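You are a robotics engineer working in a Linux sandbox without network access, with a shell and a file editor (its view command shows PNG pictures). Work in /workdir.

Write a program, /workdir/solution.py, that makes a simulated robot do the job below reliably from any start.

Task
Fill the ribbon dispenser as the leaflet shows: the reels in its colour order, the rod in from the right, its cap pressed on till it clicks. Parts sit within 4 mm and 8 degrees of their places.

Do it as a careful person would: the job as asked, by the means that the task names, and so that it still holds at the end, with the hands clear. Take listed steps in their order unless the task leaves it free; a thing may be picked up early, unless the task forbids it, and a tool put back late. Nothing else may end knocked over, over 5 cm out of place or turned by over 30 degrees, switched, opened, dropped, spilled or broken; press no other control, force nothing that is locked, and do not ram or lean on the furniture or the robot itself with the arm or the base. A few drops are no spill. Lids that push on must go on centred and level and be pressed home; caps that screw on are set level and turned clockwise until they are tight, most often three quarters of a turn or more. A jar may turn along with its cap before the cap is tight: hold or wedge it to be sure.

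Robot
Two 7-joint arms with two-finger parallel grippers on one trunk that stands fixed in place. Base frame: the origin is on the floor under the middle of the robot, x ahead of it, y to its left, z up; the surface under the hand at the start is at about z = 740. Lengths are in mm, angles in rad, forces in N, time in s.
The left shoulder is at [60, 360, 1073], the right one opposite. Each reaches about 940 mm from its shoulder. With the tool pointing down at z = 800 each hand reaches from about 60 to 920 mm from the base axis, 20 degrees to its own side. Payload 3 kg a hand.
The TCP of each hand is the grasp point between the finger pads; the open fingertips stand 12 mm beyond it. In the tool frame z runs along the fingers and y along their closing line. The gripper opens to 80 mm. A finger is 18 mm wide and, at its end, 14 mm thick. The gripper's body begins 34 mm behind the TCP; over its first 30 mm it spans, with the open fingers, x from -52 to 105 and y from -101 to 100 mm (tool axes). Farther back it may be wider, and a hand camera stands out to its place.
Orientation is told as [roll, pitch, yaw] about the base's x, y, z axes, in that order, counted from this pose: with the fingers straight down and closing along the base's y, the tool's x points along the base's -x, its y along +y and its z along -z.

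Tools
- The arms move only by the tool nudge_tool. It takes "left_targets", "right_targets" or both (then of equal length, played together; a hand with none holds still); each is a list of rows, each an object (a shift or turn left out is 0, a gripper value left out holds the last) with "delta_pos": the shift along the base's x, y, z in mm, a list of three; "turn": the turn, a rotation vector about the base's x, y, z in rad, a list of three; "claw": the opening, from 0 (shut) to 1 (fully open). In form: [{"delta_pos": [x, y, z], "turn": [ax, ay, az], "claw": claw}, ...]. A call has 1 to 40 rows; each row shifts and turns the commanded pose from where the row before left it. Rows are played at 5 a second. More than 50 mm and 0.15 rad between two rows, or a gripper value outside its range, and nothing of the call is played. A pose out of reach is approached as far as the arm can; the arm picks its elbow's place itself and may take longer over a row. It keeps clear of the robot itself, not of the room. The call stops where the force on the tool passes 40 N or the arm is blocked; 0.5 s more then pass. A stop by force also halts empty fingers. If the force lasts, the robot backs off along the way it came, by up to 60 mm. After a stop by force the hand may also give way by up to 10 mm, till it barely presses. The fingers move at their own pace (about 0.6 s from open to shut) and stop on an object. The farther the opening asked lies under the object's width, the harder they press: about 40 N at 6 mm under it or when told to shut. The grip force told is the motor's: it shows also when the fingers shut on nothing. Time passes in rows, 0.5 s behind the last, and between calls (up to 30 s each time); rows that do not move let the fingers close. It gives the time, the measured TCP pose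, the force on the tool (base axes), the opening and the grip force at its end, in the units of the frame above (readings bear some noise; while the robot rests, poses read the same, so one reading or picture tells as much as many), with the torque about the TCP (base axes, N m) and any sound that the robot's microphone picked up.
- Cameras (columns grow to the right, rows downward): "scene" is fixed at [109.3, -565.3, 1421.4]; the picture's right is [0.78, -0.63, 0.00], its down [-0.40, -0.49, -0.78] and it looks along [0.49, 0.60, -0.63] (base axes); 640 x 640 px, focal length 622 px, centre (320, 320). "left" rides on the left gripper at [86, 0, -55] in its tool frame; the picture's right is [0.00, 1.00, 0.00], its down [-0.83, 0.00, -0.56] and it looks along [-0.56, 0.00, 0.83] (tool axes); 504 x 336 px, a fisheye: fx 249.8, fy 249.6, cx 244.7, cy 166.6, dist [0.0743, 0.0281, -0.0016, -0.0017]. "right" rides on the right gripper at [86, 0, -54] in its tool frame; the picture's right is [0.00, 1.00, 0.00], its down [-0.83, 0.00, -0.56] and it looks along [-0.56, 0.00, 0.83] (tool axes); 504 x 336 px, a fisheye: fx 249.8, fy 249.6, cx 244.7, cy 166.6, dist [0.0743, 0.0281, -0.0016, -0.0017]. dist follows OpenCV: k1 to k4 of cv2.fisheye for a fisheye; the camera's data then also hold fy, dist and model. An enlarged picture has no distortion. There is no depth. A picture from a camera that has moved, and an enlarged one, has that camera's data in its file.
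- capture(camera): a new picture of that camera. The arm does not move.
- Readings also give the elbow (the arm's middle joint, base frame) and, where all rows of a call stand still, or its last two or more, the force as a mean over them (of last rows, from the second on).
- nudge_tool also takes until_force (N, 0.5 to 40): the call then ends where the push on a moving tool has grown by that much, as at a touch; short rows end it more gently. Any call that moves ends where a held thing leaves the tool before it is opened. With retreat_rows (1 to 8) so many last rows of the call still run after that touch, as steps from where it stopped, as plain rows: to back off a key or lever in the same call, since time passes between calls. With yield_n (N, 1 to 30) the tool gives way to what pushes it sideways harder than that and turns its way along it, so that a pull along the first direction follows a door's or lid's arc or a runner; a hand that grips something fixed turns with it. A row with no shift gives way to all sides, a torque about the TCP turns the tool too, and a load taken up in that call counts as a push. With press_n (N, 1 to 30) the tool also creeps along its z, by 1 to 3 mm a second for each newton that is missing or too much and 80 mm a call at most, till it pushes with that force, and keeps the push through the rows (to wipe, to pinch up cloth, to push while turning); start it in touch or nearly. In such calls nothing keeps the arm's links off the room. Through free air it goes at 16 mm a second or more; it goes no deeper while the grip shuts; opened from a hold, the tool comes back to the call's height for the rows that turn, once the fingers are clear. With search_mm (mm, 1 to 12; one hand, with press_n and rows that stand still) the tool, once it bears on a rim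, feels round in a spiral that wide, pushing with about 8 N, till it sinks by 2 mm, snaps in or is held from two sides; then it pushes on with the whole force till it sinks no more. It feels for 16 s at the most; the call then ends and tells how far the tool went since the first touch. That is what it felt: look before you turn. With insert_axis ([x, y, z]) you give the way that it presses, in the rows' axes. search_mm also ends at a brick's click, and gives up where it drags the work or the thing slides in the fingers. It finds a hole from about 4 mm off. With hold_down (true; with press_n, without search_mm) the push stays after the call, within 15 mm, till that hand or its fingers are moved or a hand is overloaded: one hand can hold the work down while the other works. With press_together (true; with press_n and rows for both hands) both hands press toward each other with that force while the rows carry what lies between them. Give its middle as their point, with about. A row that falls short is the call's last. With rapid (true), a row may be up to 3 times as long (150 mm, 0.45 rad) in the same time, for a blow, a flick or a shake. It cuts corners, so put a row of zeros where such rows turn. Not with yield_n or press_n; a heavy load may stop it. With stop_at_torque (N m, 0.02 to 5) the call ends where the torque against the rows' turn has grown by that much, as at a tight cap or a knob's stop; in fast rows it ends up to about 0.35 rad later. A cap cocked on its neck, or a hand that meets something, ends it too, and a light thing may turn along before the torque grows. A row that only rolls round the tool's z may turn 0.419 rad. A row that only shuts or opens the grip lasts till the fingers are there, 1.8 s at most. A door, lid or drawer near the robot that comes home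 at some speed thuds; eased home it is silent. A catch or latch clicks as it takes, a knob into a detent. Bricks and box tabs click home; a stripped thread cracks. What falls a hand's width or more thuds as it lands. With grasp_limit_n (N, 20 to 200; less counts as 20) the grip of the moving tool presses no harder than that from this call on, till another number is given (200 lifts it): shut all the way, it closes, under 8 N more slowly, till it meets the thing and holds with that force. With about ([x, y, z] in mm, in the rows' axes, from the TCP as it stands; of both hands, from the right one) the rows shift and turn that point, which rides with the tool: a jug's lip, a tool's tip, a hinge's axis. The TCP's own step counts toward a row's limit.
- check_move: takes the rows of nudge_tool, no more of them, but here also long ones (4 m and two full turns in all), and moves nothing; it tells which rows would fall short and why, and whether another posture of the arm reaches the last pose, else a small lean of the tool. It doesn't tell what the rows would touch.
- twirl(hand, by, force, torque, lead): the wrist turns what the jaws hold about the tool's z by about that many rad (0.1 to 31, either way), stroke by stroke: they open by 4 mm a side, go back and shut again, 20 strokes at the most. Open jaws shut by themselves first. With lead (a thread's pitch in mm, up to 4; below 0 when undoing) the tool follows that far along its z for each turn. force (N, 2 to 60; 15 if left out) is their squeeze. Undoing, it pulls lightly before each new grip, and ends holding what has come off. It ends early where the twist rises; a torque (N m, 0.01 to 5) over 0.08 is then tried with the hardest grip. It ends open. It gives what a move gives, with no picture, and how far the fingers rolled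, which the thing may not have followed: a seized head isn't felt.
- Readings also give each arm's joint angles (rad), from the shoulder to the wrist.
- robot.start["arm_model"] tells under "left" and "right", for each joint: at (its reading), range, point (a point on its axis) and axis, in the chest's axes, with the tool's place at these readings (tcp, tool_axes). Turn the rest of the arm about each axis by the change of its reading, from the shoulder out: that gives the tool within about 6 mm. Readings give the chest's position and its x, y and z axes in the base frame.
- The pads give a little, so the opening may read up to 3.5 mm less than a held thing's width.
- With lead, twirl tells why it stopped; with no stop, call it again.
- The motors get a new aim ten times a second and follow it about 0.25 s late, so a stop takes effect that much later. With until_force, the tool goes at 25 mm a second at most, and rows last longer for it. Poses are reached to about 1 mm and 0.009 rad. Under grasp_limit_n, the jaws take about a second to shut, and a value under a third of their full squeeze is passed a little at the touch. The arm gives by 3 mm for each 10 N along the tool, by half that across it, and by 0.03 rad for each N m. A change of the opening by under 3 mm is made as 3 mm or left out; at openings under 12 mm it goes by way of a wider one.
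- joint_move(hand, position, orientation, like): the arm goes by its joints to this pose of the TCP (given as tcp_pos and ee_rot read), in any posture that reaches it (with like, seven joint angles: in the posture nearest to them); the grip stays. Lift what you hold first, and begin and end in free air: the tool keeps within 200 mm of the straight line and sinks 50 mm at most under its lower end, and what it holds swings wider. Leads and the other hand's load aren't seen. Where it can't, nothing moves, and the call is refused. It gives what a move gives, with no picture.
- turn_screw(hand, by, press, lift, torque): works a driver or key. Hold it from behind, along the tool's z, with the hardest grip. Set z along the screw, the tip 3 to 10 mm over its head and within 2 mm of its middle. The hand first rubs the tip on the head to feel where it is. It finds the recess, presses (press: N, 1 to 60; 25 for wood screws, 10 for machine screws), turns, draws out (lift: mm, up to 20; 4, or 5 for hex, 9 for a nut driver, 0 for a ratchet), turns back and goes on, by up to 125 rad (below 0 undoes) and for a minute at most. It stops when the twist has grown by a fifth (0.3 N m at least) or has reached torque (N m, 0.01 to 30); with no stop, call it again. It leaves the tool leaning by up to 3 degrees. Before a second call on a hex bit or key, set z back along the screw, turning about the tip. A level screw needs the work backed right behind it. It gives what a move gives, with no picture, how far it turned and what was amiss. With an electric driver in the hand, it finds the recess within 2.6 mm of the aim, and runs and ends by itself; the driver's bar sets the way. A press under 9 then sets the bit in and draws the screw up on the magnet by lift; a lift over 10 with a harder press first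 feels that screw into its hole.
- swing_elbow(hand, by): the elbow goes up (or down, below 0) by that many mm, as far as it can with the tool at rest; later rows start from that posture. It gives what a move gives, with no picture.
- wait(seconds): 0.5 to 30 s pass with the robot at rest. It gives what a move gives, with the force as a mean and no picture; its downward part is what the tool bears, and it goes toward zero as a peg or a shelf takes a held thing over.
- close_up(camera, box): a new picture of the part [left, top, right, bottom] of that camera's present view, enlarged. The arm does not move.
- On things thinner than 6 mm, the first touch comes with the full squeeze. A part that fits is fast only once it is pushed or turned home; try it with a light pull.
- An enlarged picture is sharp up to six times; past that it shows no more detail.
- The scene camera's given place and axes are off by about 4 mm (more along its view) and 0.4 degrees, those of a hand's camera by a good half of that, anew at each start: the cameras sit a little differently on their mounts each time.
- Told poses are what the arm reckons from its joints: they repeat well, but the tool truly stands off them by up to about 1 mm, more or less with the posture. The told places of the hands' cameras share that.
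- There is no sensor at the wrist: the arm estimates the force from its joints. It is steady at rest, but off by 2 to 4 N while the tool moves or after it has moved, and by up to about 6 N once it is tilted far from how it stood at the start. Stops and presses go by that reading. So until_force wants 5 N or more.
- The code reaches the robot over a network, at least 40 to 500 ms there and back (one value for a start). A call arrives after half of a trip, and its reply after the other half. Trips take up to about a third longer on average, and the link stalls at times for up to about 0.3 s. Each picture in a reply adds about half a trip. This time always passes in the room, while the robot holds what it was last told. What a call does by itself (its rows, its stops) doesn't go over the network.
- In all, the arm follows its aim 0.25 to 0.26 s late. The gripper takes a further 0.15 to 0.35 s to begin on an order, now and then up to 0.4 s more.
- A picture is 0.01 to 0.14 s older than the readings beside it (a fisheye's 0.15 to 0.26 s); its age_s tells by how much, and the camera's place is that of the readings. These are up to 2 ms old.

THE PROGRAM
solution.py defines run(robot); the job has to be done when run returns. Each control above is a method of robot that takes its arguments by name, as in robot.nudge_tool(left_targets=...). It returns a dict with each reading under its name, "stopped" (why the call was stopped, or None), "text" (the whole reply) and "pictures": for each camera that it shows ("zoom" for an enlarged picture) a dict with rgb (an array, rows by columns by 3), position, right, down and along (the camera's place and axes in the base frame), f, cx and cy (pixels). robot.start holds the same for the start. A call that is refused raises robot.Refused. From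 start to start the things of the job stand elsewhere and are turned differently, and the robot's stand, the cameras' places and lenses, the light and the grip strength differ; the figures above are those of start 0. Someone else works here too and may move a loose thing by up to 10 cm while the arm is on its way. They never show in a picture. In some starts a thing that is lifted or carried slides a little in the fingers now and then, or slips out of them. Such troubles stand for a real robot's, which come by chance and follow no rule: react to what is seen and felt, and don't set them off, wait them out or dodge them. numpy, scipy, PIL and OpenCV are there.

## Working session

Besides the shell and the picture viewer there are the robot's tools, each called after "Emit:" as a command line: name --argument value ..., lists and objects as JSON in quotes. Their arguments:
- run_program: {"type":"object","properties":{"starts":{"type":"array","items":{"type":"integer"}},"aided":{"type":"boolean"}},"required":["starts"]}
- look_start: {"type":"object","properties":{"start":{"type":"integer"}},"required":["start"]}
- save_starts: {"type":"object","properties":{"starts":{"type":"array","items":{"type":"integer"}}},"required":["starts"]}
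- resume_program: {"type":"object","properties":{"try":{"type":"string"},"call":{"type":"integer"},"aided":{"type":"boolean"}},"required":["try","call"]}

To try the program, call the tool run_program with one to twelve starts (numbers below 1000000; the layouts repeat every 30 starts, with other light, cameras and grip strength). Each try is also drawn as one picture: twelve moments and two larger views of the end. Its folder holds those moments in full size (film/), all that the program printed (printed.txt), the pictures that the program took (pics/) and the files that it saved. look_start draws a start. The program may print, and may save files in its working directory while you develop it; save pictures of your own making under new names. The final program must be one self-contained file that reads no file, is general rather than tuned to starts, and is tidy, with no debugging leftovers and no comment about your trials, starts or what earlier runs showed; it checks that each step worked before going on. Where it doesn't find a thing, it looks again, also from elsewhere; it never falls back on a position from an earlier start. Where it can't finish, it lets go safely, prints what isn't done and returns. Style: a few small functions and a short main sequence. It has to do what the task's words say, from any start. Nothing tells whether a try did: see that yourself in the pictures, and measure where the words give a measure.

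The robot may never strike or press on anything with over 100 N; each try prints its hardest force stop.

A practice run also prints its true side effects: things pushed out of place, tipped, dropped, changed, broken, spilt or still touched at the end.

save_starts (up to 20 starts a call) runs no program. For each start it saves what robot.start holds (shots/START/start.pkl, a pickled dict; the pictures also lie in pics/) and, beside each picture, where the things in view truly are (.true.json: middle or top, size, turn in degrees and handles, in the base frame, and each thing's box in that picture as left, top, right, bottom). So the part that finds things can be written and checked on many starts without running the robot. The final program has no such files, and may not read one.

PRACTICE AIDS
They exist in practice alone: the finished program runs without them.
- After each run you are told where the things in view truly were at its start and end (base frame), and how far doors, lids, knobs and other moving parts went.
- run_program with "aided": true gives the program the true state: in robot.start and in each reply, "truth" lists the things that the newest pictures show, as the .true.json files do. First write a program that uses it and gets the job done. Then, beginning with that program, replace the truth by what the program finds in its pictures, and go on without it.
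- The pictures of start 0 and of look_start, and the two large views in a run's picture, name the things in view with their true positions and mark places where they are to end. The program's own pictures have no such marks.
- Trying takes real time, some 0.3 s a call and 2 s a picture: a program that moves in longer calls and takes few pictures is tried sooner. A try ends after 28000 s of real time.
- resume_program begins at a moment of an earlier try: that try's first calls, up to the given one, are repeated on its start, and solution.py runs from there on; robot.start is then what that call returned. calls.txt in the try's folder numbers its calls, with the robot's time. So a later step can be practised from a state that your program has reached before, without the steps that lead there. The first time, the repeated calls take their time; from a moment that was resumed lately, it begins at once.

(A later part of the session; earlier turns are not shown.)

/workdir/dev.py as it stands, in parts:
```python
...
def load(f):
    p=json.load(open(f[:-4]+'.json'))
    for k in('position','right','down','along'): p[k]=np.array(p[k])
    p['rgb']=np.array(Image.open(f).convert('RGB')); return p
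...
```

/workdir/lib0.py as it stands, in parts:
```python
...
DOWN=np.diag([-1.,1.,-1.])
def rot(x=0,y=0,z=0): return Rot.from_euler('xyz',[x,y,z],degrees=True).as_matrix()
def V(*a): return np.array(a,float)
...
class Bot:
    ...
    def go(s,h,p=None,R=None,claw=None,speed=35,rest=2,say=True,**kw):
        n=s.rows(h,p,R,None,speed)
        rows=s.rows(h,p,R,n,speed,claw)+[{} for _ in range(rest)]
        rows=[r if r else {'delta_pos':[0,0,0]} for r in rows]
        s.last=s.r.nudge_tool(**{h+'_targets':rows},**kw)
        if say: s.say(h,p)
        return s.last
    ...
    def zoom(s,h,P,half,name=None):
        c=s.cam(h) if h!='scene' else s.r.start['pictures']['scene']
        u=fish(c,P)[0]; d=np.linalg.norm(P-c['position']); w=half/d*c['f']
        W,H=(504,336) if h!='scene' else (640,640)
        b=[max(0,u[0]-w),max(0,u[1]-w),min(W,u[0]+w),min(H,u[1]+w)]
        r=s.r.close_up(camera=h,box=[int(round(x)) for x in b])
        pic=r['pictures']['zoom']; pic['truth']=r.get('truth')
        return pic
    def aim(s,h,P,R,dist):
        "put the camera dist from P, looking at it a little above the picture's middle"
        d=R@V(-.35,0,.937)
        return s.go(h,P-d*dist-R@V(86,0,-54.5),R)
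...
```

View /workdir/v/m.png

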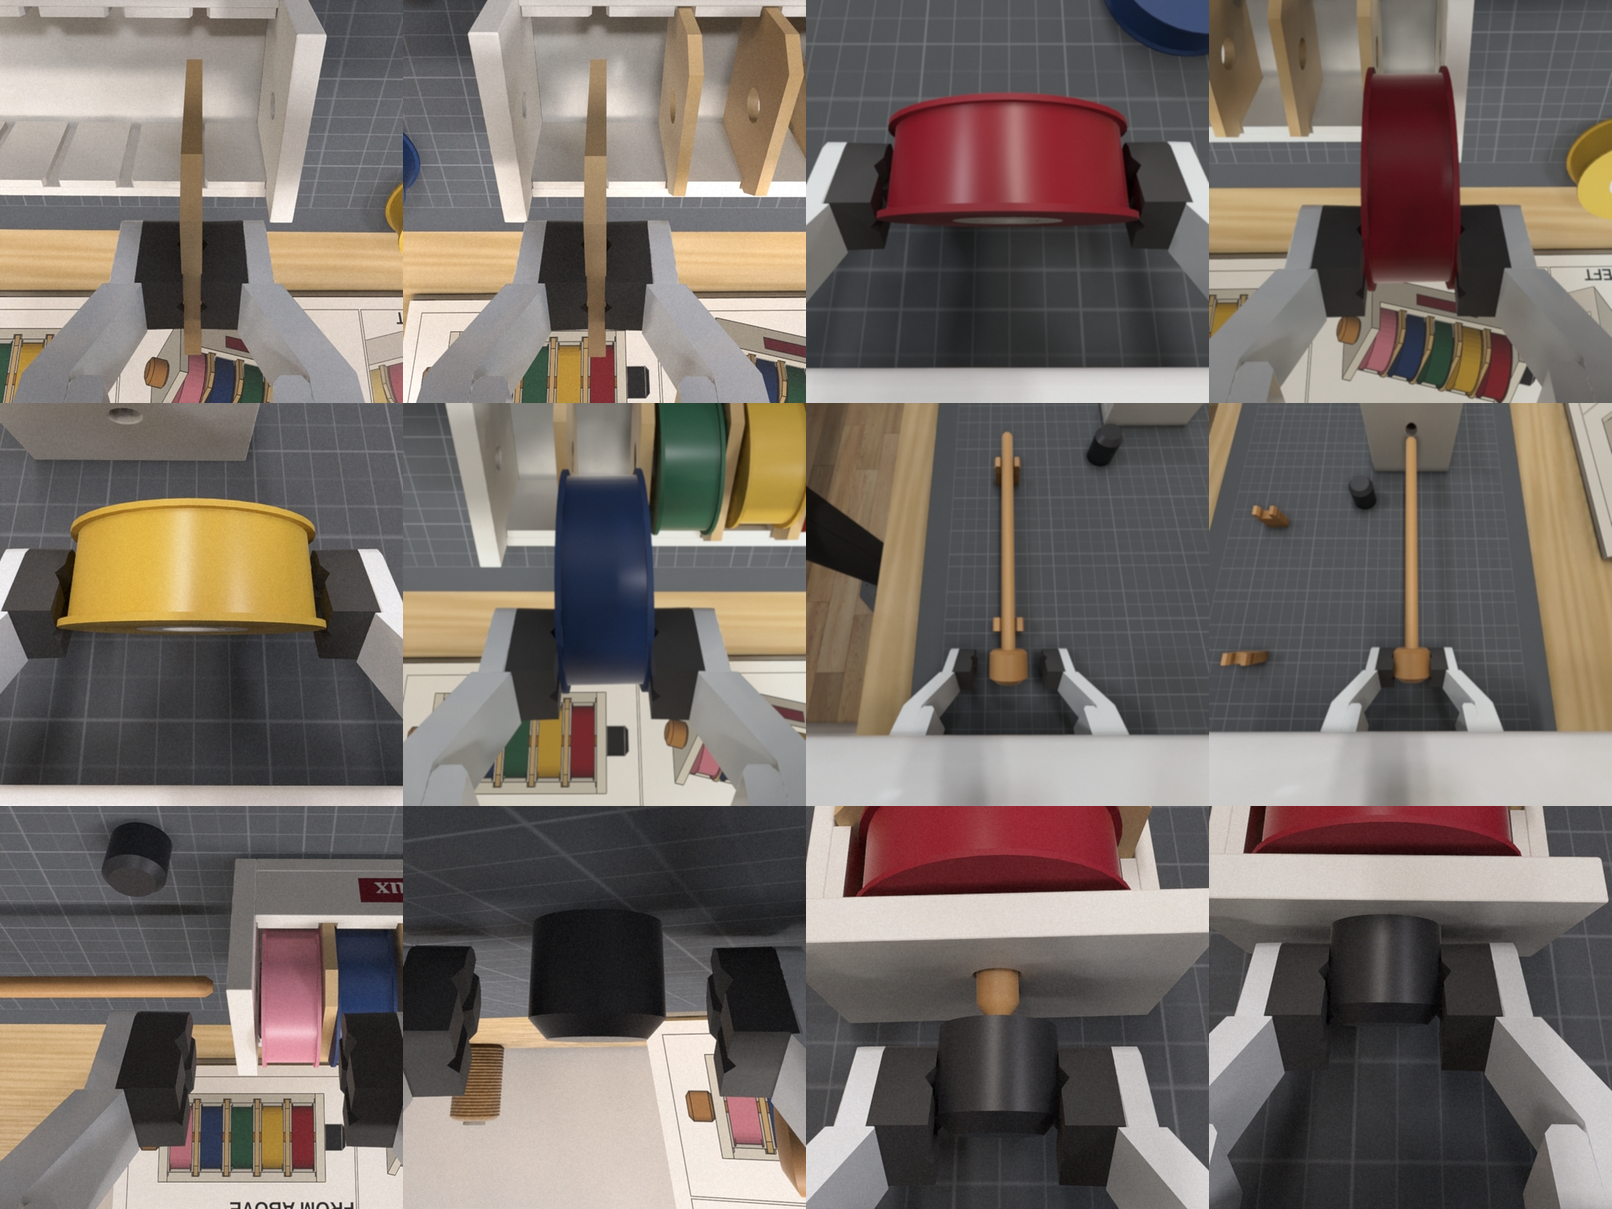

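View /workdir/v/m2.png

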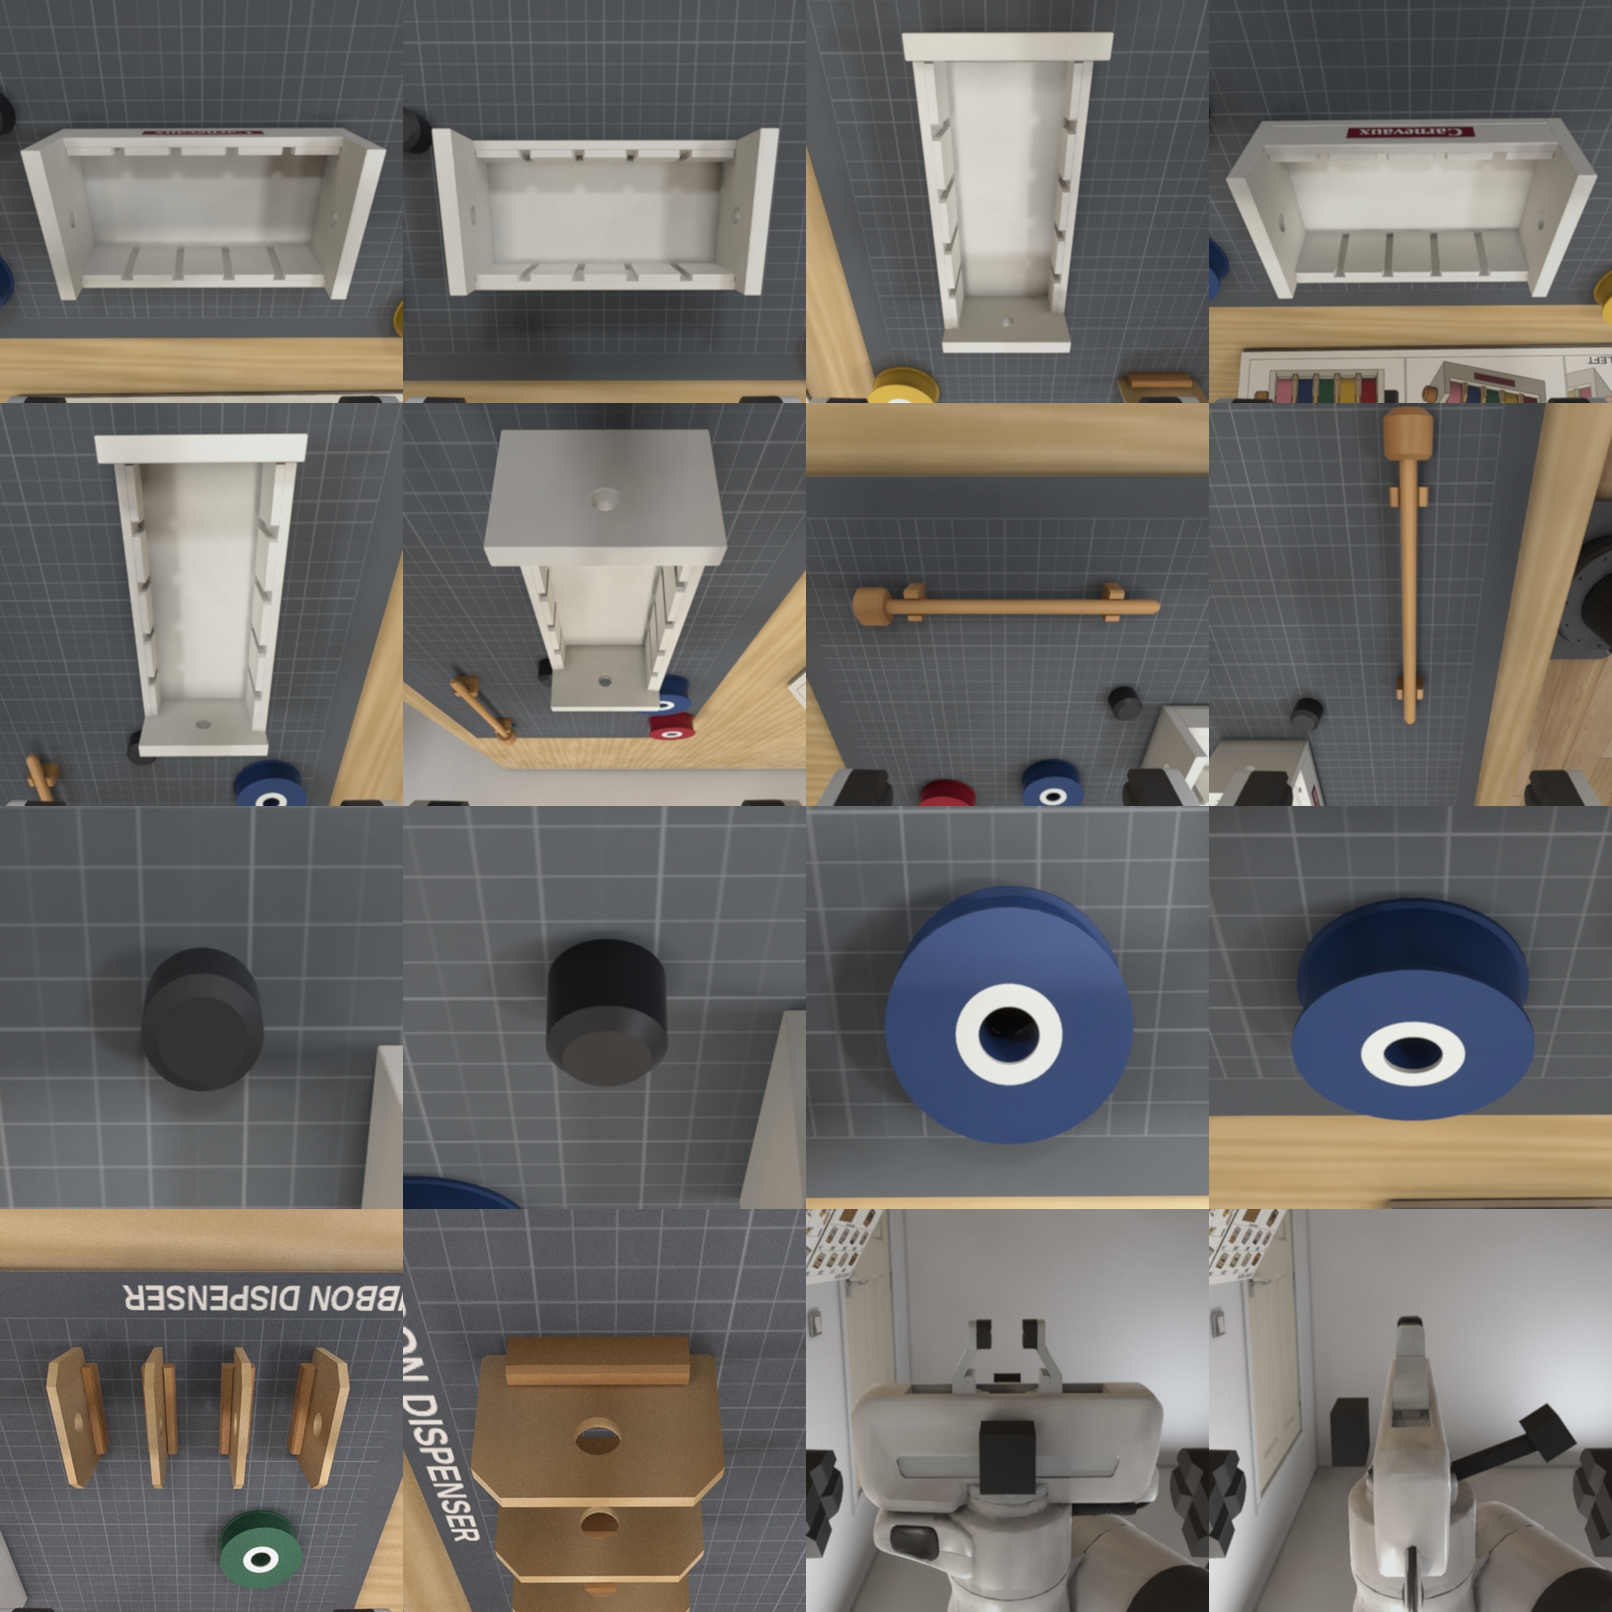

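```bash
cd /workdir && cat shots/1/pics/000_left.true.json | head -c 900; echo; cat runs/009_start0/pics/012_zoom.json; echo; cat runs/009_start0/pics/013_left.json; cat > lay2.py <<'E'
import json,pickle,numpy as np
for s in range(30):
    T={}
    for c in ['scene','left','right']:
        for t in json.load(open(f'shots/{s}/pics/000_{c}.true.json'))['things']: T[(t['name'],tuple(t['centre']))]=t
    B=np.array([k[1] for k in T if k[0]=='ribbon dispenser'][0])-[0,0,27]
    f=lambda n:' '.join('(%d,%d,%d)'%tuple(np.array(t['centre'])-B) for k,t in T.items() if k[0]==n)
    print(s,B,'leaf',f('ribbon dispenser leaflet'),[t['yaw'] for k,t in T.items() if k[0].endswith('leaflet')],'cap',f('end cap'),'reels',f('ribbon reel'))
E
python3 lay2.py
```

```text
{"time_s": 0.0, "things": [{"name": "divider", "centre": [485.0, 355.0, 771.0], "size": [4.0, 64.0, 47.0], "yaw": -90.0, "tilt": 0, "foot_top_z": [748.0, 795.0], "box": [163, 112, 182, 168]}, {"name": "divider", "centre": [485.0, 313.0, 771.0], "size": [4.0, 64.0, 47.0], "yaw": -90.0, "tilt": 0, "foot_top_z": [748.0, 795.0], "box": [130, 113, 154, 168]}, {"name": "divider", "centre": [485.0, 271.0, 771.0], "size": [4.0, 64.0, 47.0], "yaw": -90.0, "tilt": 0, "foot_top_z": [748.0, 795.0], "box": [101, 114, 130, 168]}, {"name": "divider", "centre": [485.0, 229.0, 771.0], "size": [4.0, 64.0, 47.0], "yaw": -90.0, "tilt": 0, "foot_top_z": [748.0, 795.0], "box": [74, 115, 105, 168]}, {"name": "ribbon reel", "centre": [646.0, -183.0, 758.0], "size": [56.0, 56.0, 20.0], "yaw": 111.0, "tilt": 0, "foot_top_z": [748.0, 768.0], "box": [-35, 194, -10, 219]}, {"name": "ribbon reel", "centre": [681.0, 2
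{"position": [573.9, 16.5, 905.4], "right": [-0.0054, 1.0, -0.0052], "down": [0.8261, 0.0073, 0.5635], "along": [0.5635, -0.0013, -0.8261], "f": 541.1, "cx": 251.0, "cy": 121.9, "age_s": 0.216}
{"position": [573.9, 16.5, 905.4], "right": [-0.0054, 1.0, -0.0051], "down": [0.8261, 0.0073, 0.5635], "along": [0.5635, -0.0013, -0.8261], "f": 249.8, "cx": 244.7, "cy": 166.6, "fy": 249.6, "dist": [0.0743, 0.0281, -0.0016, -0.0017], "model": "fisheye", "age_s": 0.199}0 [660. -25. 748.] leaf (275,45,125) [-89.0] cap (-45,-109,9) reels (81,-258,10) (85,167,10) (-25,260,10) (53,-157,10) (82,292,10)
1 [610.  75. 748.] leaf (280,-46,125) [-95.0] cap (-144,21,9) reels (36,-258,10) (71,191,10) (-61,345,10) (32,-159,10) (72,283,10)
2 [660.  25. 748.] leaf  [] cap (-62,115,9) reels (75,-270,10) (67,256,10) (-6,348,10) (39,-185,10) (87,344,10)
3 [710. -25. 748.] leaf  [] cap (-158,77,9) reels (75,-270,10) (44,180,10) (-9,357,9) (46,-162,10) (105,303,10)
4 [560.  25. 748.] leaf (250,-64,125) [-85.0] cap (-171,-48,9) reels (75,-270,10) (65,170,10) (-25,260,10) (45,-127,10) (65,270,10)
5 [510.  75. 748.] leaf (275,-43,125) [-89.0] cap (-133,-68,9) reels (75,-270,10) (102,68,10) (-32,149,10) (101,-194,10) (65,270,10)
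6 [ 560. -125.  748.] leaf (247,-70,125) [-86.0] cap (-167,21,9) reels (75,-270,10) (59,135,10) (-23,173,10) (58,-188,10) (105,324,10)
7 [ 660. -125.  748.] leaf  [] cap (-110,61,9) reels (75,-270,10) (32,159,10) (-53,358,8) (49,-138,10) (63,340,10)
8 [ 560. -125.  748.] leaf (265,-47,125) [-96.0] cap (-77,119,9) reels (94,-244,10) (83,182,10) (-32,280,10) (75,-170,10) (74,312,10)
9 [610. -75. 748.] leaf (281,25,125) [-101.0] cap (-109,58,9) reels (220,-265,2) (93,143,10) (-40,327,10) (49,-124,10) (122,328,8)
10 [560.  75. 748.] leaf  [] cap (-186,93,9) reels (35,-257,10) (59,149,10) (-74,330,10) (87,-62,10) (47,347,10)
11 [560.  75. 748.] leaf (279,-11,125) [-88.0] cap (-123,-52,9) reels (52,-252,10) (28,158,10) (-6,293,10) (67,-163,10) (82,292,10)
12 [610. -25. 748.] leaf (276,46,125) [-87.0] cap (-201,106,5) reels (75,-270,10) (59,130,10) (39,361,8) (75,-170,10) (65,270,10)
13 [660.  25. 748.] leaf  [] cap (-181,35,9) reels (75,-270,10) (96,166,10) (-25,260,10) (80,-190,10) (79,329,10)
14 [510.  75. 748.] leaf (266,-60,125) [-97.0] cap (-146,12,9) reels (75,-270,10) (70,153,10) (-40,348,10) (47,-128,10) (94,344,10)
15 [560. -75. 748.] leaf (275,62,125) [-88.0] cap (-137,52,9) reels (182,-229,2) (65,170,10) (-16,268,10) (37,-157,10) (72,323,10)
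16 [710. -75. 748.] leaf  [] cap (-107,-46,9) reels (75,-270,10) (92,147,10) (-7,278,10) (28,-152,10) (117,282,8)
17 [610. -25. 748.] leaf (253,-30,125) [-86.0] cap (-135,93,9) reels (35,-266,10) (32,166,10) (-25,260,10) (44,-128,10) (109,297,10)
18 [510. -25. 748.] leaf (236,12,125) [-92.0] cap (-113,117,9) reels (62,-252,10) (69,153,10) (-25,260,10) (27,-131,10) (90,347,10)
19 [660.  25. 748.] leaf  [] cap (-112,69,9) reels (75,-270,10) (51,207,10) (-65,354,9) (37,-148,10) (46,342,10)
20 [660. -75. 748.] leaf  [] cap (-161,-21,9) reels (75,-270,10) (92,168,10) (-45,279,10) (71,-147,10) (116,286,9)
21 [610. -75. 748.] leaf (256,14,125) [-94.0] cap (-162,39,9) reels (131,-267,7) (78,144,10) (-14,359,8) (29,-187,10) (65,270,10)
22 [710.  25. 748.] leaf  [] cap (-188,13,9) reels (43,-268,10) (41,164,10) (-80,346,10) (60,-178,10) (65,270,10)
23 [560. -25. 748.] leaf (270,-32,125) [-94.0] cap (-152,-5,9) reels (75,-270,10) (90,144,10) (-25,304,10) (48,-143,10) (98,329,10)
24 [610. -75. 748.] leaf (253,-81,125) [-91.0] cap (-155,111,9) reels (47,-265,10) (76,146,10) (-21,302,10) (54,-141,10) (103,316,10)
25 [710.  25. 748.] leaf  [] cap (-167,42,9) reels (105,-265,10) (65,170,10) (-10,304,10) (100,-87,10) (112,355,8)
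26 [710.  75. 748.] leaf  [] cap (-117,94,9) reels (149,-253,2) (92,125,10) (-43,332,10) (70,-132,10) (56,333,10)
27 [560.  75. 748.] leaf (258,126,125) [-97.0] cap (-70,-107,9) reels (125,-263,7) (70,132,10) (-25,260,10) (53,-165,10) (62,289,10)
28 [ 510. -125.  748.] leaf (262,7,125) [-81.0] cap (-125,90,9) reels (36,-269,10) (46,148,10) (-18,325,10) (75,-170,10) (106,293,10)
29 [710.  25. 748.] leaf  [] cap (-164,-17,9) reels (105,-260,10) (44,179,10) (-25,260,10) (95,-111,10) (25,361,8)
```

```bash
cd /workdir && cat > e2.py <<'E'
def truth(r,name): return [t for t in r['truth'] if t['name']==name]
PARK={'left':V(420,400,1000),'right':V(420,-400,1000)}
def run(robot):
    b=Bot(robot); log={}
    def keep(k,h,r):
        log[k]=dict(pic=list(r['pictures'].values())[0],truth=r.get('truth'),**{n:r.get(h+'_'+n,b.last[h+'_'+n]) for n in('tcp_pos','ee_rot','finger_gap')}); return r
    B=None
    for h,sg in(('right',-1),('left',1)):
        b.go(h,V(420,200*sg,1000),rot(y=-10)@DOWN,speed=45)
    for h in('left','right'):
        r=keep('first_'+h,h,robot.capture(camera=h))
        if truth(r,'ribbon dispenser'): B=V(*truth(r,'ribbon dispenser')[0]['centre'])-V(0,0,27)
    print(r.keys())
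    for h,sg in(('left',1),('right',-1)):
        o='left' if h=='right' else 'right'
        b.go(o,PARK[o],DOWN,speed=45,say=False)
        b.go(h,B+V(-130,180*sg,205),DOWN,speed=45); keep('front_'+h,h,robot.capture(camera=h))
        b.go(h,B+V(65,200*sg,205),DOWN,speed=45); keep('back_'+h,h,robot.capture(camera=h))
        b.go(h,B+V(-60,0,230),rot(y=-30)@DOWN,speed=45); keep('leaf_'+h,h,robot.capture(camera=h))
        keep('leafzoom_'+h,h,robot.close_up(camera=h,box=[120,0,370,250]))
        b.go(h,B+V(-130,0,130),DOWN,speed=45); keep('fingers_'+h,h,robot.close_up(camera=h,box=[95,180,395,336]))
        for k,(yaw,tilt) in enumerate([(0,0),(0,-15),(0,20),(70*sg,10),(-70*sg,10)]):
            b.aim(h,B+V(0,0,30),rot(y=tilt,z=yaw)@DOWN,175)
            p=b.zoom(h,B+V(0,0,30),95)
            log['box%d_%s'%(k,h)]=dict(pic=p,**{n:b.last[h+'_'+n] for n in('tcp_pos','ee_rot','finger_gap')})
        b.go(h,B+V(-60,0,130),DOWN,claw=30,speed=45,rest=4); keep('fingers30_'+h,h,robot.close_up(camera=h,box=[165,200,325,336]))
        b.go(h,claw=80)
    pickle.dump(log,open('log.pkl','wb'))
E
cat lib0.py e2.py > solution.py
```

```text
(no output)
```

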